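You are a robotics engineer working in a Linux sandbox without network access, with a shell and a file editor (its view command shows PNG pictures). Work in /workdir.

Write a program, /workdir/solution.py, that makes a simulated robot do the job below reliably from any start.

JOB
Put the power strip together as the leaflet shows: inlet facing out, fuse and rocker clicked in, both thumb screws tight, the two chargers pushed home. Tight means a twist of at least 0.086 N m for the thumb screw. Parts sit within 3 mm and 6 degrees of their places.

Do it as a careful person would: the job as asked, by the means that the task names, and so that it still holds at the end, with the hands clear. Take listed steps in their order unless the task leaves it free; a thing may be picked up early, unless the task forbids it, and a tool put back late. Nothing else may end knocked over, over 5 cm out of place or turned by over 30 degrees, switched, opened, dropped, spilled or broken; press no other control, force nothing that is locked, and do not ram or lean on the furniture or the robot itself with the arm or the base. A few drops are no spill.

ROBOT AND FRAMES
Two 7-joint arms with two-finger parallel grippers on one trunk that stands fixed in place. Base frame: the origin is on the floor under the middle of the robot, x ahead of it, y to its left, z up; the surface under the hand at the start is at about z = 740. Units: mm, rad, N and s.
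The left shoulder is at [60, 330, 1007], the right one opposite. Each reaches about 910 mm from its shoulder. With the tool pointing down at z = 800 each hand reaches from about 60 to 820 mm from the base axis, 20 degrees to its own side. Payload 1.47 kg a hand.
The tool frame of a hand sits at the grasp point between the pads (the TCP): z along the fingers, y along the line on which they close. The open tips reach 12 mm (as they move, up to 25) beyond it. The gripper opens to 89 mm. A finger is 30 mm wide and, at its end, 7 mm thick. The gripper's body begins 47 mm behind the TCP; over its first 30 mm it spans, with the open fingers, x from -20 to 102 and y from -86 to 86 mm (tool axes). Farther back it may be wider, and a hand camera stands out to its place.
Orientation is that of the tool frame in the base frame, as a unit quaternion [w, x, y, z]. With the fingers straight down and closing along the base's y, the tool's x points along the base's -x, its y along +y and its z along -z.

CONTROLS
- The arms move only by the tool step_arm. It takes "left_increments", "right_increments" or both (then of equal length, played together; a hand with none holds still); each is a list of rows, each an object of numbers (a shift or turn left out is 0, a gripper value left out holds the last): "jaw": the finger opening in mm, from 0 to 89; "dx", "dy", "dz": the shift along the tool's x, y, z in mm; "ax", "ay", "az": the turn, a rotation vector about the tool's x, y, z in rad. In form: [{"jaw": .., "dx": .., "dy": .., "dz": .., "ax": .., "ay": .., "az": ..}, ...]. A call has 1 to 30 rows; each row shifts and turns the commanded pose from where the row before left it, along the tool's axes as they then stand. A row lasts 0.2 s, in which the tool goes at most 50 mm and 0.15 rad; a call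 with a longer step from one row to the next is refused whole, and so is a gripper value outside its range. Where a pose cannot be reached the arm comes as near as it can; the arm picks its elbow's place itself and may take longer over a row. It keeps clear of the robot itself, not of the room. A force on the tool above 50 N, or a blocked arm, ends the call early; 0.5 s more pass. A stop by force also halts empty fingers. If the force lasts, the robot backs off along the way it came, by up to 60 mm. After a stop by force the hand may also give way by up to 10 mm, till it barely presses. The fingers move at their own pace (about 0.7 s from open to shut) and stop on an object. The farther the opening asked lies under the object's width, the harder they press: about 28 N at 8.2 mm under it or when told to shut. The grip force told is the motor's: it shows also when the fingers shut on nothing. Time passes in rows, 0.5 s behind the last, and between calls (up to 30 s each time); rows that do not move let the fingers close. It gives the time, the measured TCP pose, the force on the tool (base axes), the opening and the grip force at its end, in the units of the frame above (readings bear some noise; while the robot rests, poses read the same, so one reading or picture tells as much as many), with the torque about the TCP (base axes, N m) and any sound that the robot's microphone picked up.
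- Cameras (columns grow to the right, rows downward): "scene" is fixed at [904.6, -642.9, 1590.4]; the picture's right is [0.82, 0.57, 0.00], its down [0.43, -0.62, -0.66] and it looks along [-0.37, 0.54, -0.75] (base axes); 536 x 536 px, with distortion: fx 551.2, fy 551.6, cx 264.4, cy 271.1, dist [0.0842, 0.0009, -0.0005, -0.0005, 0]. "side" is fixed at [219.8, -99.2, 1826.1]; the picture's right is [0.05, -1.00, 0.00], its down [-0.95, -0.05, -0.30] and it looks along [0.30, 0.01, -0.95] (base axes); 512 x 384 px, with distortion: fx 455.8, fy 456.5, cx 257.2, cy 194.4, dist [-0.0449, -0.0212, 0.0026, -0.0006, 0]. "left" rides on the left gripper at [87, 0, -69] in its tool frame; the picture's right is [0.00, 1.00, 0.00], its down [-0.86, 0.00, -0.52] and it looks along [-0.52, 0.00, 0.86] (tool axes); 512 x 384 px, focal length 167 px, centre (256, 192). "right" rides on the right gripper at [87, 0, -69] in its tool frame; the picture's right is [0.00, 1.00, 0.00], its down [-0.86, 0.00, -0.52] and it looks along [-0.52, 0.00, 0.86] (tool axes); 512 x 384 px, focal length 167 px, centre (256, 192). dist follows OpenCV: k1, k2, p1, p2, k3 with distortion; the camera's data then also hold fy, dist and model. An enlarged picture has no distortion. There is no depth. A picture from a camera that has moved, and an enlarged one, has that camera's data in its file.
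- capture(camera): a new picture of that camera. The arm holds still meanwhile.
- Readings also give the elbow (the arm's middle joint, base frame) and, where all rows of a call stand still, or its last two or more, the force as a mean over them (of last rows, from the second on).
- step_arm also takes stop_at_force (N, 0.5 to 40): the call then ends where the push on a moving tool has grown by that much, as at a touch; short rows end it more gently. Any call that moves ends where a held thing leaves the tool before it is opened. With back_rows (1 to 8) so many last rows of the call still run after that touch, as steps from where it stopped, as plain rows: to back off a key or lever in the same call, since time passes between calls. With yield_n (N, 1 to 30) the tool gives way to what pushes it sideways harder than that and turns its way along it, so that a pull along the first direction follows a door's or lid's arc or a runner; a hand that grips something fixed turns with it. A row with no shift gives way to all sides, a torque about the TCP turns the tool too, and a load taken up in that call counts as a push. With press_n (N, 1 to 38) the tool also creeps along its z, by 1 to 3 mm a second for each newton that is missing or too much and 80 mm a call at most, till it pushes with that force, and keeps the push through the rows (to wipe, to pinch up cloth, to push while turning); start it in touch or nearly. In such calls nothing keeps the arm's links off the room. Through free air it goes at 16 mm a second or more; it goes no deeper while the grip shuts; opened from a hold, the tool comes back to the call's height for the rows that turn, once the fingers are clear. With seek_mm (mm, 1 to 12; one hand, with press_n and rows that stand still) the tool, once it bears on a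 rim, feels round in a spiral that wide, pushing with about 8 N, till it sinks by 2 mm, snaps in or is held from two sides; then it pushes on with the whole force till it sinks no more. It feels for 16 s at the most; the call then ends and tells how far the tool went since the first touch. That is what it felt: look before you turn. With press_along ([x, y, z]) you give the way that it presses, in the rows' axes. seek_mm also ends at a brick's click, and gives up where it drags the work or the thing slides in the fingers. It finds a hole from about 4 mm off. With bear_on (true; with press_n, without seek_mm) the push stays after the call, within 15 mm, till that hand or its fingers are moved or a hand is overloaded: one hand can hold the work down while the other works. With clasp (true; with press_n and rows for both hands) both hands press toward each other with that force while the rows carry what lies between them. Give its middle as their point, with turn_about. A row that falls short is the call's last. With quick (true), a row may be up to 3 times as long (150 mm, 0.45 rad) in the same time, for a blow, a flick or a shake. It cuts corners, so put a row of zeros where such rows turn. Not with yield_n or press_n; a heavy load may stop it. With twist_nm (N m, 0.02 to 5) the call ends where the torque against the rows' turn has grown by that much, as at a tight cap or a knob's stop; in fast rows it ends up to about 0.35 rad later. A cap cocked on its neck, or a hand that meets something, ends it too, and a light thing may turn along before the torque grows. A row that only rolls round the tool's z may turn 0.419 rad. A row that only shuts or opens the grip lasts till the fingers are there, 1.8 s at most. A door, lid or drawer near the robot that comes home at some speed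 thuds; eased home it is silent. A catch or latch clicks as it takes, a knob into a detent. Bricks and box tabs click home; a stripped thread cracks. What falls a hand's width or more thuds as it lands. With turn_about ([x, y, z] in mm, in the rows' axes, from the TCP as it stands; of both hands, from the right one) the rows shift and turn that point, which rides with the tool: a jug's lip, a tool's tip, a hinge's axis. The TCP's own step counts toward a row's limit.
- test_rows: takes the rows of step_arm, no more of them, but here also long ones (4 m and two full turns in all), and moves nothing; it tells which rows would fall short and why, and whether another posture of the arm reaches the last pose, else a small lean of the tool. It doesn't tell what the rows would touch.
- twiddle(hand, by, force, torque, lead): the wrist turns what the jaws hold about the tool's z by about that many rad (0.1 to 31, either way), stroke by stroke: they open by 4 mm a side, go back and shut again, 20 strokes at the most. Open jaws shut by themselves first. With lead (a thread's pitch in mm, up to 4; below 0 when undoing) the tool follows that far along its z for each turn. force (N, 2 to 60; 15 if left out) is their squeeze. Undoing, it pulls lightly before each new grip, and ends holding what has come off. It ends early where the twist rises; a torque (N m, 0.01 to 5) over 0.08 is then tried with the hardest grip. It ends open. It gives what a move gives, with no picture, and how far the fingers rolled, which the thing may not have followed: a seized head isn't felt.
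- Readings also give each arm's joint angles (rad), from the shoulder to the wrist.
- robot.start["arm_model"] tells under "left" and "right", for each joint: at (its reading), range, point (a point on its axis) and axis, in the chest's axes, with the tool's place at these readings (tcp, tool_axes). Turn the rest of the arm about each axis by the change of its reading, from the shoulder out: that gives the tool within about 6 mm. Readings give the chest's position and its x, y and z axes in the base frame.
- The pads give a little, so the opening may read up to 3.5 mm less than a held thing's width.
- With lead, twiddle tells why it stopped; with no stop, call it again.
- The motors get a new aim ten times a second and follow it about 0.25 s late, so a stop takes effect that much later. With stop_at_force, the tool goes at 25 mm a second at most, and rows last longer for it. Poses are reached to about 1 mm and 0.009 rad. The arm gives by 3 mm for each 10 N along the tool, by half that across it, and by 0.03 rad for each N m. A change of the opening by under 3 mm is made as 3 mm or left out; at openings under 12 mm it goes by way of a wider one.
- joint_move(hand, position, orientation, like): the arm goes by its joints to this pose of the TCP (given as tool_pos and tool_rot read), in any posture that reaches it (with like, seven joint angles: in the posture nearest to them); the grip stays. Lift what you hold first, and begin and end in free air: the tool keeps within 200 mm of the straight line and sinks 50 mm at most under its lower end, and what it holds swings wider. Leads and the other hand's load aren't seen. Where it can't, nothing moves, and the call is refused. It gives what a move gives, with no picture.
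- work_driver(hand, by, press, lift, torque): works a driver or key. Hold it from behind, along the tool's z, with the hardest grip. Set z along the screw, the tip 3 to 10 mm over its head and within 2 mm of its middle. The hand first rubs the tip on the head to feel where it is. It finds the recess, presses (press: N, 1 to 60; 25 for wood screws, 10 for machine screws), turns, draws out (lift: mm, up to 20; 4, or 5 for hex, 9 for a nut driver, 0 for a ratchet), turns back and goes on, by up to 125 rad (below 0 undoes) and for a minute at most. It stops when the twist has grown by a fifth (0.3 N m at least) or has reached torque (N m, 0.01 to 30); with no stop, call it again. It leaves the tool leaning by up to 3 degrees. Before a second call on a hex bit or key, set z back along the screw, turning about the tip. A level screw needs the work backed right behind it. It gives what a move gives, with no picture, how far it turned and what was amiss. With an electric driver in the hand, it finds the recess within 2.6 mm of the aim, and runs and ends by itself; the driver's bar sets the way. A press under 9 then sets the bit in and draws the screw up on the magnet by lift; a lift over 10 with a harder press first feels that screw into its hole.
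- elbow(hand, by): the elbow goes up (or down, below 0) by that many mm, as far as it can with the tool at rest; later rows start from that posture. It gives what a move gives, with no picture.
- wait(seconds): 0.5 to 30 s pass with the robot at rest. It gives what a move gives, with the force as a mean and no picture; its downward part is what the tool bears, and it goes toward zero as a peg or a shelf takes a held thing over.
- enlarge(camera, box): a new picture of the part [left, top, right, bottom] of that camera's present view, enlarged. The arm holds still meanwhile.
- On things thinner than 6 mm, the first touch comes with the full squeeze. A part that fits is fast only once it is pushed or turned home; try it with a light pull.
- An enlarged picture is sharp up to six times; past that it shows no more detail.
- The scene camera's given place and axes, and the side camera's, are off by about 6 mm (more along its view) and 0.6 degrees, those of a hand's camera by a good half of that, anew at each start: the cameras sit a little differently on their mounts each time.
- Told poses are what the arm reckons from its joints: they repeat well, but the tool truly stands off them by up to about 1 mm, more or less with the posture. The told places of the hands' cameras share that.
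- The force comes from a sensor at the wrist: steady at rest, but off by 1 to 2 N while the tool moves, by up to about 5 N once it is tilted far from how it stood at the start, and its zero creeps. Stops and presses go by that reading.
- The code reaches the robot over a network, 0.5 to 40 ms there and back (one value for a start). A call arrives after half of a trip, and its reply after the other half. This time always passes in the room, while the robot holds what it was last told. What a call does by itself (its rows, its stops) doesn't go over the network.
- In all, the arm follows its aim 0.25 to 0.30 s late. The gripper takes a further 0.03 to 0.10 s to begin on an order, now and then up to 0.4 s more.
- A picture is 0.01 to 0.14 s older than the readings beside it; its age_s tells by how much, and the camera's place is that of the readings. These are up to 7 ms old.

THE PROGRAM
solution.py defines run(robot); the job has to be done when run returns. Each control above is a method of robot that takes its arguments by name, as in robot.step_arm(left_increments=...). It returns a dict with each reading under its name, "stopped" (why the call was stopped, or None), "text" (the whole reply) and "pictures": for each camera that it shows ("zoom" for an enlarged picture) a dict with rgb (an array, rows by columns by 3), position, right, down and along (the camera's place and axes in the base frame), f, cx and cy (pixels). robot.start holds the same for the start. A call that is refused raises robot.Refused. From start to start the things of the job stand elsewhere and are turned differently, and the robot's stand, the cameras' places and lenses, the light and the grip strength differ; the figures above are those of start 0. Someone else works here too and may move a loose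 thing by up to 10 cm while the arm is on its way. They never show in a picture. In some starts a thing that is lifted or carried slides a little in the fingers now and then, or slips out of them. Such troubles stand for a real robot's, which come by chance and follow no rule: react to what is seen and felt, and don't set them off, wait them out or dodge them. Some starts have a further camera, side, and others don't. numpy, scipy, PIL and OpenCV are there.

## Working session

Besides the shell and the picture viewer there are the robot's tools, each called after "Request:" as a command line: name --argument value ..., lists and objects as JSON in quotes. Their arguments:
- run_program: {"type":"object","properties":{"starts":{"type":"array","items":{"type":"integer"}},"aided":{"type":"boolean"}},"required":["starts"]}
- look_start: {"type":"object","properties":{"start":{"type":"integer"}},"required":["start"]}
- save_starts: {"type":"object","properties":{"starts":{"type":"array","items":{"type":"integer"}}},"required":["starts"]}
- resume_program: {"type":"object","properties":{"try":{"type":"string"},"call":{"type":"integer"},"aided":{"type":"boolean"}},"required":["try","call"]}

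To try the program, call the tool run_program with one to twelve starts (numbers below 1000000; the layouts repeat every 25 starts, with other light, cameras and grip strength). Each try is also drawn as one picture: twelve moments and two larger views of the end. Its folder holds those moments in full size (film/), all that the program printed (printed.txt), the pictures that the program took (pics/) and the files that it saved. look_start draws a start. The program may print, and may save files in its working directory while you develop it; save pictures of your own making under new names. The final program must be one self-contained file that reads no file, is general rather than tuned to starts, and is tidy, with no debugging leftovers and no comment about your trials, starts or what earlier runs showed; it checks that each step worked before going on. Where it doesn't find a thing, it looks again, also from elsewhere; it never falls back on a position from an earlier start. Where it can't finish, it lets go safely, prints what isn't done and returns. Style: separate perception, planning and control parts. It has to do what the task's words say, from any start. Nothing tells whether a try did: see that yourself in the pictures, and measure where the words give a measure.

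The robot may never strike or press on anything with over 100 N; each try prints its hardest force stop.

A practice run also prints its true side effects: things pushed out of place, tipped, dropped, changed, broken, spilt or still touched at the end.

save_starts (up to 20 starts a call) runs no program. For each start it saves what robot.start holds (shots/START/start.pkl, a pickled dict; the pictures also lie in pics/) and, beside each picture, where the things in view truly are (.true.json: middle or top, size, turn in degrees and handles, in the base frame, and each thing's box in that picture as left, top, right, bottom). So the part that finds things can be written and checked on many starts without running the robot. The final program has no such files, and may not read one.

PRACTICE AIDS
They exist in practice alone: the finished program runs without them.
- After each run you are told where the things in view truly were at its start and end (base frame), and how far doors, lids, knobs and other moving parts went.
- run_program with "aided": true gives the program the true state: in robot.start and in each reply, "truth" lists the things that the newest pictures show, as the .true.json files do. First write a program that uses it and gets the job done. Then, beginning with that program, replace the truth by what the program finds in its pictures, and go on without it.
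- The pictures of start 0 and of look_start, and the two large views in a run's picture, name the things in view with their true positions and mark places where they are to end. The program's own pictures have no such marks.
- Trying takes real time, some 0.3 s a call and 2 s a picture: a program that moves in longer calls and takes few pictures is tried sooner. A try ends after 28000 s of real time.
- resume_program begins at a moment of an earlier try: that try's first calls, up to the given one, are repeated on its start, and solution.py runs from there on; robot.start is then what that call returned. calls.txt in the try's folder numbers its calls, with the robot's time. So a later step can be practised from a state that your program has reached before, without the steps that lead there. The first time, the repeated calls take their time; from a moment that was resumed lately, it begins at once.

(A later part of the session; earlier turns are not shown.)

```bash
cd /workdir && sed -n 105,500p runs/024_start1436/log.txt | grep  "TRUE \(copper\|brass\)\|>>\| plan\|earth bar\|high\|misfit\|stopped\|out of\|state\|inspect" | cut -c1-165
```

```text
 plan earth bar [607.57 279.46 757.8 ] 3.9s ('left', 'w', 13.5, 'lean', 4, 15, 'cost', 2.81, True, array([-6.39,  0.  , 24.83]))
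  fit#147 follow earth bar e0.86 c0.67 seen1.00 d [-2.16 -2.37 -0.44] [ -2.1  -16.27   1.78] at [605.41 277.09 757.36] 
 plan earth bar [605.41 277.09 757.36] 0.1s ('left', 'w', 13.5, 'lean', 15, 15, 'cost', 2.82, True, array([-6.39,  0.  , 24.83]))
  fit#151 follow earth bar e0.84 c0.81 seen1.00 d [-1.06 -3.04 -0.65] [ 3.05 -1.18 -2.08] at [604.35 274.05 756.71] 
  TRUE copper earth bar [605. 274. 788.  78.   0.]
  fit#157 held earth bar e0.91 c0.83 seen0.78 d [-0.09  0.08  0.06] [-0.02 -0.01 -0.  ] at [604.53 273.89 787.77] 0.91/0.93
  #158 t115.5 join l n0 j  [653.4  28.7 832.4] F [ 1.5 -1.  -1.5] w 0.0 23.5 dq 0.48 stopped (left hand): the held thing left the tool
>> earth bar: the part slipped from the fingers
  FORGET earth bar [653.  28. 807.] assemble
  TRUE copper earth bar [675.  48. 746.  81. 115.]
  ident#171 earth bar e0.87 c1.00 seen0.73 s0.87 [669.  55. 735.] [ 0.07 -0.    1.  ]
== state 0b call 177 cpu 72
STEP 0 earth bar
 plan earth bar [669.32  55.15 734.96] 0.7s ('right', 'w', 2.6, 'lean', 4, 0, 'cost', 5.19, True, array([-6.  ,  0.  , 30.41]))
  fit#182 follow earth bar e0.91 c0.58 seen0.70 d [-0.11  4.05 -3.63] [-1.06  5.31  0.29] at [669.21  59.2  731.33] 
  #184 t138.0 step r n1 j  [671.   60.7 815.7] F [0.  0.2 0.1] w 16.4 0.1  right hand out of reach, approached as far as the arm can: row 1 (row 1: the arm is stretc
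>> earth bar: a move fell short: out of reach
  fit#196 rescan earth bar e0.87 c0.98 seen0.72 d [-0.41 -3.8  -6.16] [ 4.84 -3.44 -0.29] at [668.79  55.39 725.17] 
== state 0c call 203 cpu 78
STEP 0 earth bar
 plan earth bar [668.79  55.39 725.17] 2.5s None
 plan cover [ 682.62 -145.32  756.65] 17.1s ('right', 'w', 58.0, 'lean', 0, 0, 'cost', 0.93, False, array([ 0.  ,  0.  , 11.21]))
  #217 t175.9 step r n9 j {'stop_at_force': 3.5} [ 589.6 -586.9  766.7] F [0.1 0.1 0. ] w 58.0 28.6  stopped in row 9 (right hand): force
 plan earth bar [668.79  55.39 725.17] 1.7s None
 plan rail [662.3  190.03 757.14] 10.5s ('left', 'w', 8.5, 'lean', 0, 0, 'cost', 1.4, False, array([  0.  , -23.  ,  19.25]))
  fit#225 follow earth bar e0.16 c0.00 seen0.93 d [-23.67  29.23  38.14] [2.68 2.22 1.87] at [645.13  84.62 763.3 ] 
  fit#237 follow earth bar e0.19 c0.00 seen0.91 d [-23.24  28.29  36.77] [0.08 2.84 0.05] at [645.55  83.68 761.94] 
  TRUE brass contact rail [663. 191. 787. -90.   0.]
  TRUE brass contact rail [ 542.  401.  779. -180.    0.]
  #248 t218.1 step l n9 j {'stop_at_force': 3.5} [566.  400.5 769.2] F [-0.7 -0.3  0.2] w 8.8 28.1  stopped in row 9 (left hand): force
 plan earth bar [668.79  55.39 725.17] 2.1s None
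  FORGET earth bar [669.  55. 725.] bring
>> earth bar: no grip on the earth bar was found
  TRUE brass contact rail [543. 401. 750. 180.   0.]
== state 0d call 262 cpu 94
STEP 0 earth bar
  ident#270 earth bar e0.85 c0.98 seen0.71 s0.84 [670.  59. 729.] [0.12 0.03 0.99]
 plan earth bar [669.56  58.81 729.39] 0.5s None
  FORGET earth bar [670.  59. 729.] bring
>> earth bar: no grip on the earth bar was found
  ident#291 earth bar e0.90 c0.91 seen1.00 s0.84 [666.  48. 755.] [ 0.04 -0.15  0.99]
== state 0e call 302 cpu 109
STEP 0 earth bar
 plan earth bar [666.26  48.47 755.22] 0.4s ('right', 'w', 13.5, 'lean', 9, 0, 'cost', 2.48, True, array([ 0.  ,  0.  , 24.91]))
  fit#307 follow earth bar e0.90 c1.00 seen1.00 d [-1.76  3.54  0.32] [ -4.82 -22.48  -2.08] at [664.5   52.01 755.54] 
 plan earth bar [664.5   52.01 755.54] 0.4s ('right', 'w', 13.5, 'lean', 32, 0, 'cost', 2.51, True, array([ 0.  ,  0.  , 24.91]))
  fit#309 follow earth bar e0.89 c0.99 seen1.00 d [-4.31 -5.67 -0.53] [  1.63 -17.71   2.91] at [660.19  46.34 755.01] 
 plan earth bar [660.19  46.34 755.01] 0.6s ('right', 'w', 13.5, 'lean', 34, 15, 'cost', 3.6, True, array([ 6.39,  0.  , 24.83]))
  fit#312 follow earth bar e0.53 c0.68 seen1.00 d [ 0.97  1.32 -1.46] [ -3.24 -11.62  -2.11] at [661.17  47.66 753.55] 
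  fit#318 rescan earth bar e0.78 c0.68 seen0.91 d [ 3.77 27.03  0.5 ] [ -2.47 -21.02  -4.4 ] at [663.96  73.36 755.51] 
  ident#319 earth bar e0.90 c0.93 seen1.00 s0.86 [677.  48. 749.] [0.05 1.   0.03]
>> earth bar: a part isn't where it was
  fit#338 rescan earth bar e0.93 c0.98 seen1.00 d [-2.46 -0.19 -0.42] [1.28 1.27 0.15] at [674.22  47.52 748.95] 
== state 0f call 352 cpu 125
STEP 0 earth bar
 plan earth bar [674.22  47.52 748.95] 0.8s ('left', 'w', 13.5, 'lean', 8, 66, 'cost', 7.49, False, array([-12.49,   0.  ,  19.4 ]))
  fit#376 follow earth bar e0.60 c0.74 seen1.00 d [-0.78  0.46 -0.86] [0.04 3.13 0.13] at [673.45  47.98 748.09] 
  fit#382 rescan earth bar e0.89 c0.88 seen1.00 d [ 3.16 -0.06 -0.12] [-1.75 -4.81 -0.34] at [677.38  47.46 748.83] 
  fit#392 follow earth bar e0.62 c0.74 seen1.00 d [-4.32  0.44 -1.04] [ 0.17 10.53  1.56] at [673.05  47.9  747.78] 
  #396 t325.2 step l n12 j {'stop_at_force': 3} [684.7  46.1 765.5] F [-0.6 -0.4  0.5] w 27.6 0.1  stopped in row 10 (left hand): force
  TRUE copper earth bar [675.  49. 777.  82. 115.]
  fit#400 held earth bar e0.91 c0.96 seen0.67 d [-1.76  0.09  3.72] [  0.16 -21.26  -0.63] at [671.73  48.84 774.1 ] 0.50/0.91
  TRUE copper earth bar [678. 451. 776.  -1.  95.]
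  fit#403 held earth bar e0.96 c0.91 seen0.67 d [ 0.09  0.03 -0.01] [ 0.03  0.   -0.03] at [677.52 452.52 772.26] 0.96/0.96
  #405 t338.1 step l n9 j {'stop_at_force': 3.5} [677.1 448.4 768.7] F [-0.3 -0.8  0.4] w 14.0 27.4  stopped in row 9 (left hand): force
 plan earth bar [677.02 453.13 742.3 ] 2.3s ('left', 'w', 13.5, 'lean', 0, 66, 'cost', 9.28, False, array([-12.49,   0.  ,  23.4 ]))
  TRUE copper earth bar [677. 451. 743.  -1.  96.]
  fit#411 follow earth bar e0.95 c0.70 seen1.00 d [-0.56 -1.92 -0.15] [ 0.    0.01 -1.03] at [676.46 451.2  742.16] 
  #415 t353.1 step l n12 j {'stop_at_force': 3} [676.6 438.9 764.5] F [-0.9 -0.5  0.8] w 28.0 0.1  stopped in row 10 (left hand): force
  TRUE copper earth bar [676. 451. 772.  -1.  96.]
  fit#419 held earth bar e0.95 c0.41 seen0.72 d [-0.57  0.49  0.  ] [ 0.12 -0.02  0.15] at [675.44 452.26 771.27] 0.95/0.95
  TRUE copper earth bar [ 522.  465.  779. -180.   27.]
  fit#424 held earth bar e0.86 c0.89 seen0.72 d [-0.21 -0.97  0.15] [-0.38  0.03 -0.26] at [521.59 464.46 778.9 ] 0.86/0.90
  #426 t369.6 step l n9 j {'stop_at_force': 3.5} [522.8 448.4 770.7] F [ 0.   0.3 -0.4] w 14.0 27.5  stopped in row 9 (left hand): force
 plan earth bar [522.32 464.49 749.5 ] 0.1s ('left', 'w', 13.5, 'lean', 15, 15, 'cost', 2.78, True, array([ 6.39,  0.  , 24.83]))
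  TRUE copper earth bar [ 523.  460.  749. -180.    0.]
  fit#434 follow earth bar e0.93 c0.74 seen1.00 d [ 0.14 -4.78 -0.05] [0.01 0.02 0.  ] at [522.46 459.71 749.45] 
  TRUE copper earth bar [ 522.  460.  780. -180.    0.]
  fit#440 held earth bar e0.90 c0.70 seen0.88 d [-0.55  0.46 -0.02] [ 0.16 -0.01  0.17] at [521.34 460.51 779.34] 0.90/0.91
  TRUE copper earth bar [ 582. -168.  824.   90.    0.]
  fit#442 held earth bar e0.88 c0.96 seen0.89 d [-2.86  0.09  4.67] [-0.09 -4.48 -0.1 ] at [ 586.24 -167.57  819.77] 0.80/0.88
  TRUE copper earth bar [ 580. -168.  828.   90.    4.]
  fit#444 held earth bar e0.85 c0.98 seen0.92 d [ 0.04 -0.54  0.05] [ 0.01 -0.03 -0.02] at [ 583.41 -167.92  823.1 ] 0.85/0.84
  TRUE copper earth bar [ 579. -168.  828.   90.    4.]
  TRUE copper earth bar [ 580. -169.  808.   90.    4.]
  fit#447 held earth bar e0.85 c0.97 seen0.92 d [0.09 0.54 0.  ] [-0.03 -0.03 -0.  ] at [ 583.87 -168.27  803.55] 0.85/0.87
  #449 t404.7 step l n8 j {'stop_at_force': 3.5} [ 583.  -169.1  792.1] F [-0.1 -0.5  0.5] w 14.0 27.8  stopped in row 7 (left hand): force
  high 0.2
  TRUE copper earth bar [ 591. -169.  761.   90.   51.]
  fit#454 inspect earth bar e0.87 c0.40 seen1.00 d [ 1.11 -0.17 -0.  ] [ 0.   -0.01  0.01] at [ 585.57 -168.62  762.25] 0.87/0.89/0.90
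  misfit [ 0.17  1.11 -0.    0.01]
== state 1 call 454 cpu 141
 plan rail [542.49 400.22 749.5 ] 0.1s ('left', 'w', 8.5, 'lean', 15, 15, 'cost', 2.68, True, array([  6.39, -23.  ,  25.69]))
 plan rail [743.72 224.64 749.75] 0.1s ('left', 'w', 8.5, 'lean', 15, 15, 'cost', 2.81, True, array([  6.39, -23.  ,  25.69]))
  TRUE brass contact rail [543. 401. 780. 180.   0.]
  TRUE brass contact rail [ 593. -168.  824.   90.    0.]
  TRUE brass contact rail [ 593. -169.  824.   90.    0.]
  TRUE brass contact rail [ 594. -168.  804.   90.    0.]
  #469 t431.9 step l n30 j {'stop_at_force': 3.5} [ 594.5 -145.5  796.4] F [-0.1 -0.1  0.5] w 8.8 27.1  stopped in row 30 (left hand): force
  high 7.54
  high 6.7
  TRUE brass contact rail [ 592. -171.  818.   91.    2.]
  TRUE brass contact rail [ 595. -168.  804.   90.    2.]
  #477 t460.6 step l n30 j {'stop_at_force': 3.5} [ 596.2 -145.2  796.2] F [-0.7 -0.8  0.8] w 9.2 27.4  stopped in row 30 (left hand): force
  high 7.27
  high 6.42
  TRUE copper earth bar [ 591. -170.  761.   90.   52.]
  TRUE brass contact rail [ 596. -166.  801.   90.    3.]
  TRUE brass contact rail [ 595. -168.  824.   90.    3.]
  #487 t491.2 step l n8 j {'stop_at_force': 3.5} [ 594.8 -145.   795.6] F [-0.5 -0.1  0.6] w 9.2 28.3  stopped in row 4 (left hand): force
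  high 7.69
  high 6.92
  TRUE brass contact rail [ 596. -164.  800.   89.    2.]
>> rail: the rail doesn't go into its seat
  #494 t519.2 step l n30 j {'stop_at_force': 3.5} [701.3 -78.3 774.5] F [-0.3 -0.2  0.1] w 9.2 27.8  stopped in row 24 (left hand): force
```

```bash
cd /workdir && sed -n 1040,1150p runs/024_start1440/log.txt | grep  "TRUE\|>>\| plan\|green\|high\|misfit\|step\|out of\|state\|inspect" | cut -c1-165
```

```text
  #828 t1324.2 step l n3 j41.0  [615.1  37.1 829. ] F [ 1.3 -0.8 -0.4] w 40.8 0.0 
  #829 t1325.0 step l n1 j  [616.   38.5 829.5] F [ 1.1 -0.6 -0.3] w 40.8 0.0 
  #830 t1327.5 step l n10 j {'stop_at_force': 5} [616.2  37.7 780.5] F [ 1.3 -0.8 -0.1] w 40.8 0.1 
  #831 t1328.9 step l n3 j0.0  [616.3  37.7 780.7] F [ 1.  -0.7  0.1] w 35.5 27.9 
  #832 t1330.9 step l n7 j  [617.   37.3 843.6] F [ 1.2 -0.7 -0.5] w 35.5 27.9 
  TRUE green charger [625.  59. 829. 175. 106.]
  fit#833 held green charger e0.50 c0.79 seen0.75 d [-5.63  0.3  -4.19] [-0.91  6.25  0.26] at [625.21  64.39 833.08] 0.12/0.50
  TRUE green charger [ 683. -104.  855.  160.   13.]
  fit#838 held green charger e0.51 c0.75 seen0.77 d [-7.83 -0.1   5.46] [-0.27 -3.35 -0.63] at [ 683.1  -100.4   839.71] 0.44/0.51
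  TRUE green charger [ 683. -103.  863.  160.   10.]
  fit#840 held green charger e0.33 c0.72 seen0.77 d [0.03 0.17 0.03] [0.18 0.08 0.43] at [683.75 -99.92 848.48] 0.33/0.39
  TRUE green charger [ 683. -103.  864.  160.   10.]
  #842 t1339.2 step l n4 j {'stop_at_force': 5} [683.9 -85.1 865.5] F [-0.7 -1.4 -1.9] w 35.5 28.0 
  TRUE green charger [ 684. -103.  844.  160.   10.]
  fit#843 held green charger e0.47 c0.82 seen0.86 d [-7.73  0.03  4.9 ] [-2.01 -7.04 -0.82] at [684.27 -99.66 820.21] 0.35/0.47
  #845 t1340.6 step l n2 j {'stop_at_force': 5} [681.5 -80.2 872.5] F [-0.6 -1.6 -2.3] w 35.5 27.7 
  TRUE green charger [ 683. -100.  854.  162.    4.]
  fit#846 held green charger e0.40 c0.79 seen0.90 d [ 2.87 -0.14  0.91] [ 0.29  3.9  -0.82] at [ 683.85 -102.25  831.5 ] 0.29/0.40
  #847 t1346.5 step l n26 j {'stop_at_force': 3.5} [683.1 -78.6 841.7] F [-0.4 -1.1 -2.3] w 35.5 28.5 
  high -3.2
  #848 t1347.7 step l n2 j40.5  [683.2 -78.5 841.6] F [-0.7 -1.4 -1.7] w 40.3 0.0 
  #849 t1349.3 step l n5 j  [683.2 -78.8 885.7] F [-0.6 -1.4 -1.8] w 40.3 0.1 
  #850 t1350.9 step l n3 j89.0  [683.3 -79.  886.5] F [-0.5 -1.4 -1.9] w 88.8 0.2 
  TRUE green charger [682. -92. 808. 167.   5.]
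  fit#852 inspect green charger e0.07 c0.81 seen0.75 d [-0.69 -0.14  0.01] [ 0.  -0.   0.4] at [ 683.58 -100.59  791.37] 0.07/0.10/0.11
  misfit None
  fit#858 inspect green charger e0.15 c0.56 seen0.70 d [ 0.23  1.2  -0.01] [-0.01  0.    2.79] at [684.24 -99.55 791.29] 0.15/0.13/0.24
  misfit None
  fit#861 inspect green charger e0.23 c0.68 seen0.70 d [-1.13 -2.06  0.  ] [-0.01  0.02 -3.75] at [ 683.26 -101.51  791.79] 0.23/0.20/0.30
  misfit None
  FORGET green charger [ 686. -101.  801.] click_in
>> green charger: the green charger doesn't sit as it should
  #862 t1366.8 step r n5 j  [681.6 -95.  941.7] F [-0.2 -0.2  0.2] w 88.3 0.1 
  ident#868 green charger e0.32 c0.57 seen1.00 s0.22 [681. -79. 810.] [ 0.98  0.   -0.17]
== state 14b call 869 cpu 216
STEP 14 green charger
  ident#875 green charger e0.37 c0.58 seen1.00 s0.25 [687. -80. 811.] [ 0.97 -0.19 -0.15]
  ident#881 green charger e0.38 c0.76 seen1.00 s0.31 [681. -95. 810.] [-0.  1. -0.]
  ident#887 green charger e0.35 c0.71 seen1.00 s0.28 [682. -95. 810.] [ 0.  1. -0.]
  ident#893 green charger e0.37 c0.58 seen1.00 s0.25 [686. -67. 817.] [ 0.97  0.04 -0.25]
  ident#899 green charger e0.42 c0.53 seen0.90 s0.28 [692. -94. 819.] [ 0.02 -0.02 -1.  ]
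  ident#914 green charger e0.29 c0.59 seen1.00 s0.20 [684. -89. 810.] [ 0.99 -0.1  -0.13]
  ident#932 green charger e0.26 c0.66 seen0.89 s0.20 [675. -90. 802.] [ 0.99 -0.06 -0.11]
  ident#938 green charger e0.66 c0.85 seen0.14 s0.59 [714. -85. 756.] [-0.02  1.    0.09]
  ident#939 green charger e0.63 c0.89 seen0.17 s0.58 [719. -62. 758.] [ 0.05  1.   -0.01]
  ident#945 green charger e0.25 c0.63 seen0.96 s0.18 [680. -91. 811.] [ 0.98 -0.02 -0.19]
  ident#958 green charger e0.68 c0.94 seen0.16 s0.65 [ 718. -160.  757.] [0.05 1.   0.04]
>> green charger: the green charger wasn't found
  #1019 t1518.8 step r n3 j  [ 777.  -657.9  919.8] F [0.2 0.3 0.1] w 88.3 0.1 
== state 14c call 1024 cpu 259
STEP 14 green charger
```

```bash
cd /workdir && grep -n "green" runs/024_start1440/log.txt | head -32 | grep -v table | cut -c1-175; sed -n 600,620p runs/024_start1440/log.txt | cut -c1-150; cat dev/pic.py
```

```text
14:  ident#34 green charger e0.56 c0.83 seen1.00 s0.48 [628.  63. 761.] [ 0.95 -0.23 -0.21]
37:  ident#61 green charger e0.67 c0.83 seen1.00 s0.58 [627.  64. 764.] [ 0.93 -0.33 -0.16]
62:  ident#90 green charger e0.82 c0.84 seen0.94 s0.72 [626.  65. 762.] [ 0.97 -0.17 -0.18]
74:  fit#106 rescan green charger e0.76 c0.54 seen1.00 d [ 1.08 -1.2   1.61] [-1.62 -8.99 -2.55] at [627.1   64.24 763.32] 
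75:  ident#107 green charger e0.77 c0.53 seen1.00 s0.50 [627.  64. 763.] [ 0.93 -0.32 -0.17]
321:  fit#306 follow green charger e0.70 c0.90 seen1.00 d [-0.39 -0.64  0.59] [-0.84 -1.35 -1.01] at [626.62  63.56 763.94] 
577:  fit#489 follow green charger e0.71 c0.85 seen0.47 d [-3.29 -0.58  0.35] [0.92 0.17 0.43] at [623.33  62.98 764.28] 
626:  fit#528 rescan green charger e0.76 c0.85 seen1.00 d [ 3.92  1.3  -0.71] [-0.28  0.8   0.19] at [627.25  64.28 763.57] 
627:  ident#529 green charger e0.67 c0.81 seen1.00 s0.57 [626.  66. 763.] [ 0.96 -0.15 -0.24]
698:  ident#587 green charger e0.65 c0.83 seen0.94 s0.57 [627.  64. 764.] [ 0.93 -0.32 -0.16]
934:  fit#747 follow green charger e0.64 c0.73 seen0.97 d [-1.11 -1.85 -0.73] [ 1.13  0.22 -1.29] at [626.15  62.43 762.84] 
937:  fit#754 rescan green charger e0.64 c0.89 seen1.00 d [ 0.72  0.52 -0.46] [0.35 0.04 1.47] at [626.87  62.95 762.38] 
938:  ident#755 green charger e0.60 c0.87 seen1.00 s0.54 [627.  64. 764.] [ 0.93 -0.32 -0.19]
944:  fit#761 follow green charger e0.61 c0.73 seen0.97 d [-0.92 -0.57  0.48] [-0.43  0.14 -1.31] at [625.94  62.38 762.86] 
1034:STEP 14 green charger
1035: plan green charger [625.94  62.38 762.86] 5.3s ('left', 'w', 36.0, 'lean', 45, 60, 'cost', 4.5, True, array([-8.72,  0.  , 30.84]))
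1039:  fit#827 follow green charger e0.79 c0.58 seen1.00 d [0.73 0.81 1.09] [-1.22 -0.87  0.99] at [626.68  63.19 763.95] 
1045:  TRUE green charger [625.  59. 829. 175. 106.]
1046:  fit#833 held green charger e0.50 c0.79 seen0.75 d [-5.63  0.3  -4.19] [-0.91  6.25  0.26] at [625.21  64.39 833.08] 0.12/0.50
1051:  TRUE green charger [ 683. -104.  855.  160.   13.]
1052:  fit#838 held green charger e0.51 c0.75 seen0.77 d [-7.83 -0.1   5.46] [-0.27 -3.35 -0.63] at [ 683.1  -100.4   839.71] 0.44/0.51
1054:  TRUE green charger [ 683. -103.  863.  160.   10.]
1055:  fit#840 held green charger e0.33 c0.72 seen0.77 d [0.03 0.17 0.03] [0.18 0.08 0.43] at [683.75 -99.92 848.48] 0.33/0.39
1056:  TRUE green charger [ 683. -103.  864.  160.   10.]
1059:  TRUE green charger [ 684. -103.  844.  160.   10.]
1060:  fit#843 held green charger e0.47 c0.82 seen0.86 d [-7.73  0.03  4.9 ] [-2.01 -7.04 -0.82] at [684.27 -99.66 820.21] 0.35/0.47
1063:  TRUE green charger [ 683. -100.  854.  162.    4.]
1064:  fit#846 held green charger e0.40 c0.79 seen0.90 d [ 2.87 -0.14  0.91] [ 0.29  3.9  -0.82] at [ 683.85 -102.25  831.5 ] 0.29/0.40
1070:  TRUE green charger [682. -92. 808. 167.   5.]
1072:  fit#852 inspect green charger e0.07 c0.81 seen0.75 d [-0.69 -0.14  0.01] [ 0.  -0.   0.4] at [ 683.58 -100.59  791.37] 0.07/0.10/0.11
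1079:  fit#858 inspect green charger e0.15 c0.56 seen0.70 d [ 0.23  1.2  -0.01] [-0.01  0.    2.79] at [684.24 -99.55 791.29] 0.15/0.13/0.24
  #507 t587.8 step r n2 j {'press_n': 8, 'seek_mm': 3, 'press_along': [0.5, 0.0, 0.87]} [ 684.5 -251.6  794.4] F [-0.2  0.4  0. ] w 43.9 27.7  the rig
  high -0.56
  #508 t588.9 step r n2 j48.9  [ 684.5 -251.6  794.4] F [-0.3  0.3 -0.1] w 48.5 0.1 
  #509 t590.7 step r n6 j  [ 685.3 -251.6  840.4] F [-0.4  0.3  0. ] w 48.5 0.1 
  #510 t592.3 step r n3 j89.0  [ 685.3 -251.7  840.4] F [-0.4  0.4 -0.1] w 88.3 0.1 
  TRUE socket cup [ 685. -238.  771.  -90.    0.]
  fit#511 locate base e0.53 c0.61 seen0.50 d [-1.46  3.04  1.07] [-0.06  0.03  0.31] at [ 684.51 -130.57  748.07] 
  fit#512 inspect socket cup e0.76 c0.84 seen0.91 d [ 0.04 -0.53 -0.32] [-0.04  0.04 -0.16] at [ 684.7  -239.08  771.86] 0.76/0.79/0.80
  misfit [ 0.53  0.04 -0.3   0.17]
== state 10 call 512 cpu 128
STEP 10 cover
 plan cover [840.7  -21.47 756.79] 3.9s ('right', 'w', 10.0, 'lean', 45, 45, 'cost', 12.66, False, array([-21.78,  -7.  ,  31.66]))
  #513 t596.7 join r n0 j  [ 685.3 -251.9  881.4] F [-0.2  0.3  0. ] w 88.3 0.1 dq 0.01
  #514 t598.8 join r n0 j  [834.2 -28.4 844.3] F [ 0.8  0.3 -0.7] w 88.3 0.1 dq 0.04
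  fit#515 follow cover e0.95 c1.00 seen0.81 d [-0.47  0.63 -0.72] [0.03 0.03 0.23] at [840.24 -20.84 756.08] 
  #516 t601.2 step r n4 j24.0  [834.1 -28.8 844.5] F [ 1.2  0.6 -0.5] w 23.5 0.0 
  #517 t602.0 step r n1 j  [833.  -28.3 844.5] F [ 1.2  0.4 -0.3] w 23.5 0.0 
  #518 t605.0 step r n11 j {'stop_at_force': 5} [833.9 -27.8 800.2] F [ 1.   0.5 -0.4] w 23.5 0.1  stopped in row 11 (right hand): force
>> cover: the hand met something on its way down
  #519 t606.6 step r n5 j  [833.3 -27.8 844.6] F [ 1.1  0.4 -0.8] w 23.5 0.0 
  #520 t608.4 step r n4 j89.0  [833.3 -27.8 844.9] F [ 1.1  0.4 -0.8] w 88.8 0.2 
#!/usr/bin/env python3
# dev/pic.py RUNGLOB cols scale call...   (call 'pN' = panorama from N..N+3) -> v/a.png
import glob,cv2,numpy as np,sys
R=glob.glob(f'/workdir/runs/{sys.argv[1]}*')[0];cols,sc=int(sys.argv[2]),float(sys.argv[3])
ns=[int(l.split()[0]) for l in open(R+'/calls.txt') if 'enlarge' in l];fs=sorted(glob.glob(R+'/pics/*_zoom.png'),key=lambda f:int(f.split('/')[-1][:-9]));F=dict(zip(ns[-len(fs):],fs));L=[]
for a in sys.argv[4:]:
    if a[0]=='p': n=int(a[1:]);t=[cv2.imread(F[n+k]) for k in range(4)];im=np.vstack([np.hstack(t[:2]),np.hstack(t[2:])])
    elif a[0]=='f': im=cv2.imread(glob.glob(f'{R}/f{int(a[1:]):04d}_*')[0])
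    else: im=cv2.imread(F[int(a)])
    im=cv2.resize(im,(int(512*sc),int(384*sc)),interpolation=cv2.INTER_AREA);cv2.putText(im,a,(3,im.shape[0]-5),0,.5,(255,255,0),1);L.append(im)
while len(L)%cols:L.append(np.zeros_like(L[0]))
cv2.imwrite('/workdir/v/a.png',np.vstack([np.hstack(L[i:i+cols]) for i in range(0,len(L),cols)]))
```

```bash
cd /workdir && cat src/30_vision.py
```

```text
# ======================================================================================================================
# Perception
# ======================================================================================================================

EDGE_DIRECTIONS = 8
TABLE_RGB = np.array([92, 115, 92], np.float32)
COLOURS = {
    "table": lambda r, b, light: (np.hypot(r + 0.21, b + 0.21) < 0.1) & (light > -1.2),
    "wood": lambda r, b, light: within(r, 0.08, 0.43) & within(b, -0.72, -0.28),
    "copper": lambda r, b, light: (r > 0.41) & within(r + b, -0.3, 0.15),
    "yellow": lambda r, b, light: (r > -0.12) & (r + b < -0.48) & (b < -0.55),
    "red": lambda r, b, light: r + b > 0.17,
    "blue": lambda r, b, light: (b - r > 0.25) & (b > 0.05),
    "green": lambda r, b, light: (r < -0.38) & (b < -0.26),
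    "grey": lambda r, b, light: within(r + b, -0.26, 0.03) & within(r - b, -0.17, -0.012) & (light > -1.3),
    "white": lambda r, b, light: within(r + b, -0.26, 0.05) & within(r - b, 0.06, 0.26) & (light > -0.45),
    "black": lambda r, b, light: within(r + b, -0.27, 0.1) & within(r - b, -0.02, 0.18) & (light < -0.2),
    "steel": lambda r, b, light: within(r + b, -0.3, 0.08) & within(r - b, -0.04, 0.2) & (light > -0.8),
    "print": lambda r, b, light: (r + b > -0.26) & (light > 0),
}
GLARE = 248


@dataclass
class Estimate:
    """A pose, the covariance of a nudge of it, and how well the picture bears it out (0 to 1)."""
    pose: np.ndarray
    covariance: np.ndarray
    edges: float = 0.0
    colour: float = 0.0
    seen: float = 0.0

    @property
    def score(self):
        return self.edges * (0.25 + 0.75 * self.colour)

    @property
    def plausible(self):
        """Whether it will do for a thing that is expected there; glare and shade may take much of its colour."""
        return self.score > 0.3 or (self.edges > 0.55 and self.colour > 0.15)


def covariance_of(shift, degrees):
    return np.diag(np.r_[np.ones(3) * shift, np.ones(3) * degrees * DEG] ** 2)


class Picture:
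    """A hand camera's picture, its geometry, and the edges and colours in it."""

    def __init__(self, raw, tool, camera_in_tool, balance):
        self.rgb, self.balance = np.ascontiguousarray(raw["rgb"]), balance
        self.size = np.array(self.rgb.shape[1::-1])
        self.focal, self.centre = raw["f"], np.array([raw["cx"], raw["cy"]]) - 0.5
        self.tool, self.pose = tool, tool @ camera_in_tool
        self.eye = self.pose[:3, 3]
        self.smooth = cv2.GaussianBlur(self.rgb.astype(np.float32), (0, 0), 0.8)
        self.obstacles = []
        self._masks = {}

    def project(self, points):
        local = (points - self.eye) @ self.pose[:3, :3]
        return self.centre + self.focal * local[..., :2] / np.maximum(local[..., 2:], 1)

    def on_level(self, pixels, height):
        """Where the pixels' rays reach a height."""
        slopes = (np.asarray(pixels) - self.centre) / self.focal
        rays = slopes @ self.pose[:3, :2].T + self.pose[:3, 2]
        return self.eye + rays * (height - self.eye[2]) / np.minimum(rays[..., 2:], -0.01)

    def scale_at(self, point):
        """Pixels per mm."""
        return self.focal / max((point - self.eye) @ self.pose[:3, 2], 1)

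    def contains(self, pixels, margin=3):
        return ((pixels >= margin) & (pixels < self.size - 1 - margin)).all(-1)

    def hidden(self, points, obstacles):
        """Whether each point lies behind one of these shapes, each given with its pose and a margin."""
        hidden = np.zeros(len(points), bool)
        for shape, pose, grown in obstacles:
            hidden |= shape.hides(carry(inverse(pose), points), carry(inverse(pose), self.eye), grown)
        return hidden

    def shows(self, points):
        return self.contains(self.project(points)) & ~self.hidden(points, self.obstacles)

    def flow(self, points, pivot):
        """How the points' pixels move with a nudge about the pivot: points x 2 x 6."""
        moves = np.concatenate([np.broadcast_to(np.eye(3), (len(points), 3, 3)),
                                np.cross(np.eye(3), (points - pivot)[:, None])], 1)
        return (self.project(points[:, None] + 1e-4 * moves) - self.project(points)[:, None]).swapaxes(1, 2) * 1e4

    def outline(self, shape, pose, most):
        """A shape's visible edge points, their pixels and normals, and the share of its edges that they are."""
        points, tangents = shape.edges_facing(carry(inverse(pose), self.eye))
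        ahead, points = carry(pose, points + tangents), carry(pose, points)
        pixels = self.project(points)
        along, inside = self.project(ahead) - pixels, self.contains(pixels)
        index = np.flatnonzero(inside & (length(np.cross(ahead - points, unit(points - self.eye))) > 0.3))
        index = index[some_of(len(index), most)]
        bare = index[~self.hidden(points[index], [(shape, pose, -0.01)])]
        index = bare[self.shows(points[bare])]
        return (points[index], pixels[index], unit(along[index])[:, ::-1] * [1, -1],
                inside.mean() * len(index) / max(len(bare), 1))

    def surface(self, shape, pose, most):
        points, normals, colours = shape.faces
        facing = dot(normals, unit(carry(inverse(pose), self.eye) - points)) > 0.35
        points = carry(pose, points)
        index = np.flatnonzero(facing & self.contains(self.project(points)))
        index = index[some_of(len(index), most)]
        index = index[~self.hidden(points[index], [(shape, pose, -0.01), *self.obstacles])]
        return points[index], colours[index]

    def silhouette(self, solids, pose, grown):
        mask = np.zeros(self.rgb.shape[:2], np.uint8)
        for solid in solids:
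            corners = corners_of(replace(solid, low=solid.low - grown, high=solid.high + grown))
            cv2.fillConvexPoly(mask, cv2.convexHull(np.int32(np.rint(self.project(carry(pose, corners))))), 1)
        return mask > 0

    def edges_across(self, pixels, normals, reach):
        """Places and strengths (0 to 1) of the edges met along each normal, to a fraction of a pixel."""
        steps = np.arange(-reach - 2, reach + 3)
        grid = pixels[:, None] + steps[:, None] * normals[:, None]
        beside = (normals[:, ::-1] * [1, -1])[:, None]
        profile = sum(cv2.remap(self.smooth, (grid + k * beside).astype(np.float32), None, cv2.INTER_LINEAR,
                                borderMode=cv2.BORDER_REPLICATE) for k in (-2, 0, 2)) / 3
        slope = length(profile[:, 2:] - profile[:, :-2]) / 2
        before, at, after = slope[:, :-2], slope[:, 1:-1], slope[:, 2:]
        peak = (at >= before) & (at > after)
        places = steps[2:-2] + peak * 0.5 * (before - after) / np.minimum(before - 2 * at + after, -1e-6)
        return places, peak * at ** 2 / (at ** 2 + 40)

    @cached_property
    def edge_distances(self):
        """For each direction, every pixel's distance to the nearest edge of about that direction."""
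        levels = cv2.GaussianBlur(np.sqrt(self.smooth + 8) * 40, (0, 0), 0.7)
        dx, dy = cv2.Sobel(levels, cv2.CV_32F, 1, 0), cv2.Sobel(levels, cv2.CV_32F, 0, 1)
        low = 30 + 1.5 * np.median(np.hypot(dx[::4, ::4], dy[::4, ::4]))
        rows, columns = np.nonzero(cv2.Canny(dx.astype(np.int16), dy.astype(np.int16), low, 1.5 * low, L2gradient=True))
        doubled = np.angle(((dx[rows, columns] + 1j * dy[rows, columns]) ** 2).sum(1))
        distances = np.empty((EDGE_DIRECTIONS, *self.rgb.shape[:2]), np.float32)
        for k in range(EDGE_DIRECTIONS):
            alike = np.cos(doubled - 2 * np.pi * k / EDGE_DIRECTIONS) > 0.68
            blank = np.ones(self.rgb.shape[:2], np.uint8)
            blank[rows[alike], columns[alike]] = 0
            distances[k] = np.minimum(cv2.distanceTransform(blank, cv2.DIST_L2, 3), 99)
        return distances

    def _indices(self, pixels):
        whole = np.clip(np.rint(pixels), 0, self.size - 1).astype(np.int32)
        return whole[..., 1], whole[..., 0]

    def edge_support(self, pixels, normals, tolerance):
        """The share of the points (second last axis) that lie on edges of their own direction."""
        directions = np.rint(heading(normals.T) / np.pi * EDGE_DIRECTIONS).astype(int) % EDGE_DIRECTIONS
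        distances = self.edge_distances[(directions, *self._indices(pixels))]
        return np.clip(1.5 - distances / tolerance, 0, 1).mean(-1)

    def colour_support(self, pixels, colours):
        """The share of the points (second last axis) that have their colour; small patches count for more."""
        rows, columns = self._indices(pixels)
        names, counts = np.unique(colours, return_counts=True)
        shares = [self.mask(name)[rows[..., colours == name], columns[..., colours == name]].mean(-1) for name in names]
        return np.average(shares, axis=0, weights=np.sqrt(counts))

    @cached_property
    def tints(self):
        """Logs of red over green, of blue over green and of the brightness over the table's."""
        red, green, blue = cv2.split(np.log(cv2.blur(self.smooth, (3, 3)) * self.balance + 6))
        return red - green, blue - green, np.maximum(np.maximum(red, green), blue) - np.log(TABLE_RGB[1] + 6)

    def mask(self, colour):
        if colour not in self._masks:
            self._masks[colour] = COLOURS[colour](*self.tints)
            if colour == "white":
                self._masks[colour] |= (self.smooth.max(2) > GLARE) & (self.smooth.min(2) > 0.9 * GLARE)
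        return self._masks[colour]


def search(picture, shape, poses, radius, plane=(X, Y), keep=3):
    """Slides each pose within a plane to where it suits the picture best, and gives the best few."""
    found = []
    for pose in poses:
        edges, _, normals, seen = picture.outline(shape, pose, 220)
        faces, colours = picture.surface(shape, pose, 80)
        if len(edges) < 8 or not len(faces):
            continue
        points = np.vstack([edges, faces])
        pixels = picture.project(points).astype(np.float32)
        flows = np.array([picture.project(points + axis) - pixels for axis in plane], np.float32)
        scale, span, best = picture.scale_at(edges.mean(0)), radius, np.zeros(2)
        while True:
            pitch = max(span / 5, 1.5 / scale)
            steps = pitch * np.arange(-np.ceil(span / pitch), np.ceil(span / pitch) + 1)
            shifts = best + np.stack(np.meshgrid(steps, steps), -1).reshape(-1, 2)
            moved = pixels + np.tensordot(shifts.astype(np.float32), flows, 1)
            scores = (picture.edge_support(moved[:, :len(edges)], normals, max(2.5, 0.7 * pitch * scale))
                      * (0.25 + picture.colour_support(moved[:, len(edges):], colours)))
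            best, span = shifts[scores.argmax()], pitch
            if pitch * scale < 2:
                break
        found.append((scores.max() * seen ** 0.25, shifted(pose, best @ plane)))
    return [pose for _, pose in sorted(found, key=lambda item: -item[0])[:keep]]


def fit(picture, shape, pose, prior, reaches=(6, 4, 3, 2)):
    """Draws the shape's edges onto the picture's, from a pose nearby, weighed against a prior estimate.

    A printed mark alone tells which way a thing faces: the fit is poor if that is amiss, and unsure if it is hidden."""
    prior_weight = np.linalg.inv(prior.covariance)
    for reach in reaches:
        points, pixels, normals, seen = picture.outline(shape, pose, 900)
        if len(points) < 8:
            return Estimate(prior.pose, prior.covariance)
        places, strengths = picture.edges_across(pixels, normals, reach)
        slopes = np.einsum("ni,nij->nj", normals, picture.flow(points, pose[:3, 3]))
        pull, step = prior_weight @ offset(prior.pose, pose), np.zeros(6)
        for blur in np.geomspace(0.5 * reach, 0.3 * reach, 4):
            odds = strengths * np.exp(-0.5 * ((places - (slopes @ step)[:, None]) / blur) ** 2)
            total = odds.sum(1) + 1e-9
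            weighted = slopes.T * (total / (total + 0.3) * min(1.5, 120 / len(points)))
            weight = weighted @ slopes + prior_weight
            step = np.linalg.solve(weight, weighted @ (dot(odds, places) / total) + pull)
        printed, pose = shape.printed(carry(inverse(pose), points)), nudged(pose, step)
    pixels = pixels + normals * (slopes @ step)[:, None]
    edges = picture.edge_support(pixels, normals, 1.6)
    if printed.sum() > 8:
        edges = min(edges, 1.5 * picture.edge_support(pixels[printed], normals[printed], 2.5) - 0.25)
    elif len(shape.printed_outline):
        edges *= 0.7
    faces, colours = picture.surface(shape, pose, 300)
    return Estimate(pose, np.linalg.inv(weight), edges,
                    picture.colour_support(picture.project(faces), colours) if len(faces) else 0.0, seen)


def best_fit(picture, shape, poses, radius, covariance, plane=(X, Y), keep=3):
    """The best of the fits that begin within a radius of these poses."""
    fits = [fit(picture, shape, pose, Estimate(pose, covariance))
            for pose in search(picture, shape, poses, radius, plane, keep)]
    return max(fits, key=lambda estimate: estimate.score, default=Estimate(poses[0], covariance))


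def plainest(margin, *estimates):
    """The best of some fits, given from the most expected to the least: each has to beat the one before by a margin."""
    return estimates[np.argmax([estimate.edges - margin * rank for rank, estimate in enumerate(estimates)])]


class Camera:
    """A hand's camera. It learns its place on the hand from pictures of the fingers."""

    def __init__(self, robot, arm):
        self.robot, self.arm = robot, arm
        self.in_tool, self.doubt = CAMERA_IN_TOOL, covariance_of(6, 0.6)
        self.told_offsets, self.last_tool = [], None
        self.balance = np.ones(3, np.float32)

    def picture_from(self, raw):
        """The told place of the camera is steadier than the tool's readings, so the tool's pose is taken from it."""
        axes = Rotation.from_matrix(np.array([raw["right"], raw["down"], raw["along"]]).T).as_matrix()
        told = frame(axes, raw["position"])
        self.told_offsets.append(offset(inverse(self.arm.pose) @ told, CAMERA_IN_TOOL))
        tool = told @ inverse(nudged(CAMERA_IN_TOOL, np.median(self.told_offsets, 0)))
        picture, self.last_tool = Picture(raw, tool, self.in_tool, self.balance), tool
        opening = round(self.arm.opening)
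        picture.obstacles = [(hand_shape(opening, opening, with_camera=False), tool @ FINGER_AXES, 0.6)]
        return picture

    def _enlarge(self, centre, zoom):
        half = np.array([256, 192]) / zoom
        centre = np.clip(centre, half, (512, 384) - half)
        reply = self.robot.enlarge(camera=self.arm.hand, box=np.r_[centre - half, centre + half].tolist())
        return reply["pictures"]["zoom"]

    def picture(self, centre, zoom):
        return self.picture_from(self._enlarge(centre, zoom))

    def panorama(self):
        """The view ahead of the fingers, put together from four enlarged pictures."""
        tiles = [[self._enlarge((column, row), 256 / 88) for column in (168, 344)] for row in (66, 198)]
        rgb = np.vstack([np.hstack([tile["rgb"] for tile in row]) for row in tiles])
        return self.picture_from({**tiles[0][0], "rgb": rgb})

    def faces(self, point):
        x, y, z = carry(inverse(self.arm.pose @ self.in_tool), point)
        return abs(x) < 1.3 * z and -1.05 * z < y < 0.7 * z

    def picture_of(self, points, margin, least_zoom=1.0):
        """A picture as large as will hold the points, with a margin in mm around them."""
        local = carry(inverse(self.arm.pose @ self.in_tool), np.reshape(points, (-1, 3)))
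        scale = 167.4 / np.maximum(local[:, 2:], 20)
        low = np.maximum(((local[:, :2] - margin) * scale).min(0), (-256, -192))
        high = np.minimum(((local[:, :2] + margin) * scale).max(0), (256, 120))
        zoom = np.clip(((512, 384) / np.maximum(high - low, 1)).min(), least_zoom, 6)
        return self.picture((low + high) / 2 + (256, 192), zoom)

    def learn_colours(self, picture):
        """Takes the table, the commonest greenish colour, as the reference."""
        pixels = picture.smooth[::3, ::3].reshape(-1, 3)
        tints = np.log((pixels[:, ::2] + 6) / (pixels[:, 1:2] + 6))
        greenish = (tints.sum(1) < -0.25) & (tints.max(1) < -0.03)
        self.balance = TABLE_RGB / np.median(pixels[greenish], 0)

    def learn_place(self, picture):
        """Corrects the camera's place by where the fingers show. Tells whether they were made out."""
        shape, expected = finger_shape(self.arm.opening), picture.tool @ FINGER_AXES
        picture.obstacles = []
        axes = np.kron(np.eye(2), picture.tool[:3, :3])
        prior = Estimate(expected, axes @ self.doubt @ axes.T)
        leeway = min(2.5 * np.sqrt(self.doubt[:3, :3].trace()), 12)
        poses = [shifted(expected, depth * picture.pose[:3, 2]) for depth in spread(-leeway, leeway, 2)]
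        seen = max((fit(picture, shape, pose, prior)
                    for pose in search(picture, shape, poses, leeway, picture.pose[:3, :2].T)),
                   key=lambda estimate: estimate.edges, default=prior)
        if seen.edges < 0.3:
            return False
        self.in_tool = FINGER_AXES @ inverse(seen.pose) @ picture.pose
        self.doubt = axes.T @ seen.covariance @ axes
        return True

    def study_fingers(self):
        """Refines the camera's place by pictures of the fingertips: of each alone, once it is roughly known."""
        tip = corners_of(box(16, around(self.arm.opening / 2 + 5, 6), around(fingertip(self.arm.opening) - 8, 8), ""))
        tips = [tip, tip * [1, -1, 1]]
        for points in tips if self.doubt[:3, :3].trace() < 4 and self.arm.opening > 20 else [np.vstack(tips)]:
            self.learn_place(self.picture_of(carry(self.arm.pose, points), 2 + np.sqrt(self.doubt[:3, :3].trace())))
```

```bash
cd /workdir && dev/pic.py '024*1440' 3 0.8 f827 f833 f838 f843 f852 868
```

```text
(no output)
```

View /workdir/v/a.png

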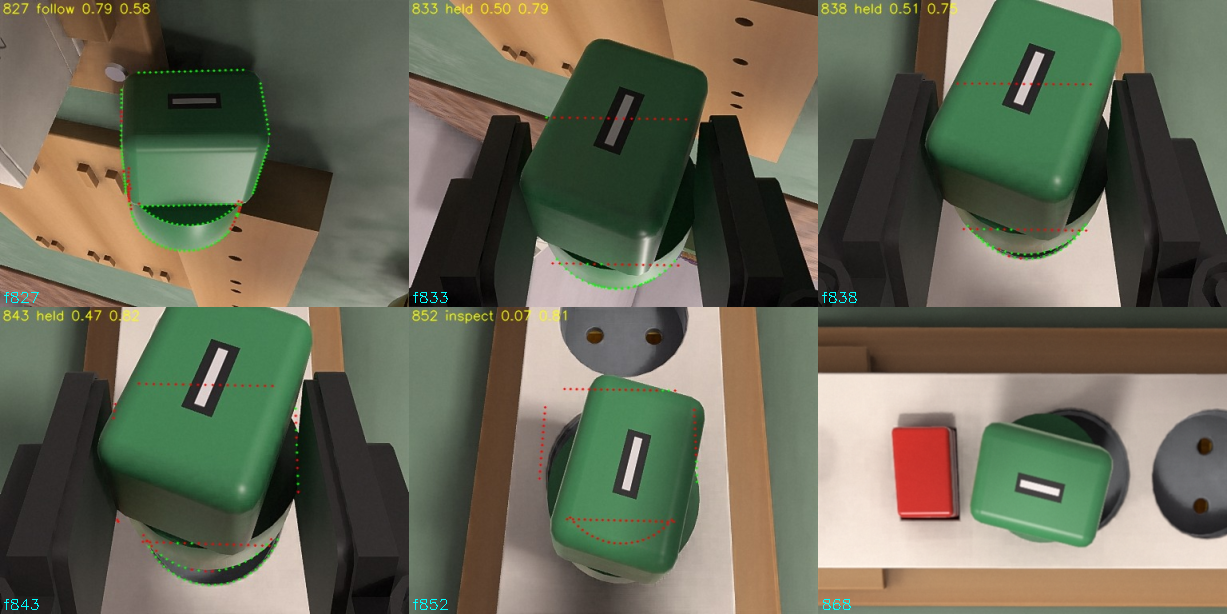

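```bash
cd /workdir && dev/pic.py '024*1436' 3 0.9 f440 f442 f447 f454 171 f182; cp v/a.png v/b.png; dev/pic.py '024*1443' 3 0.9 182 f214 f235
```

```text
(no output)
```

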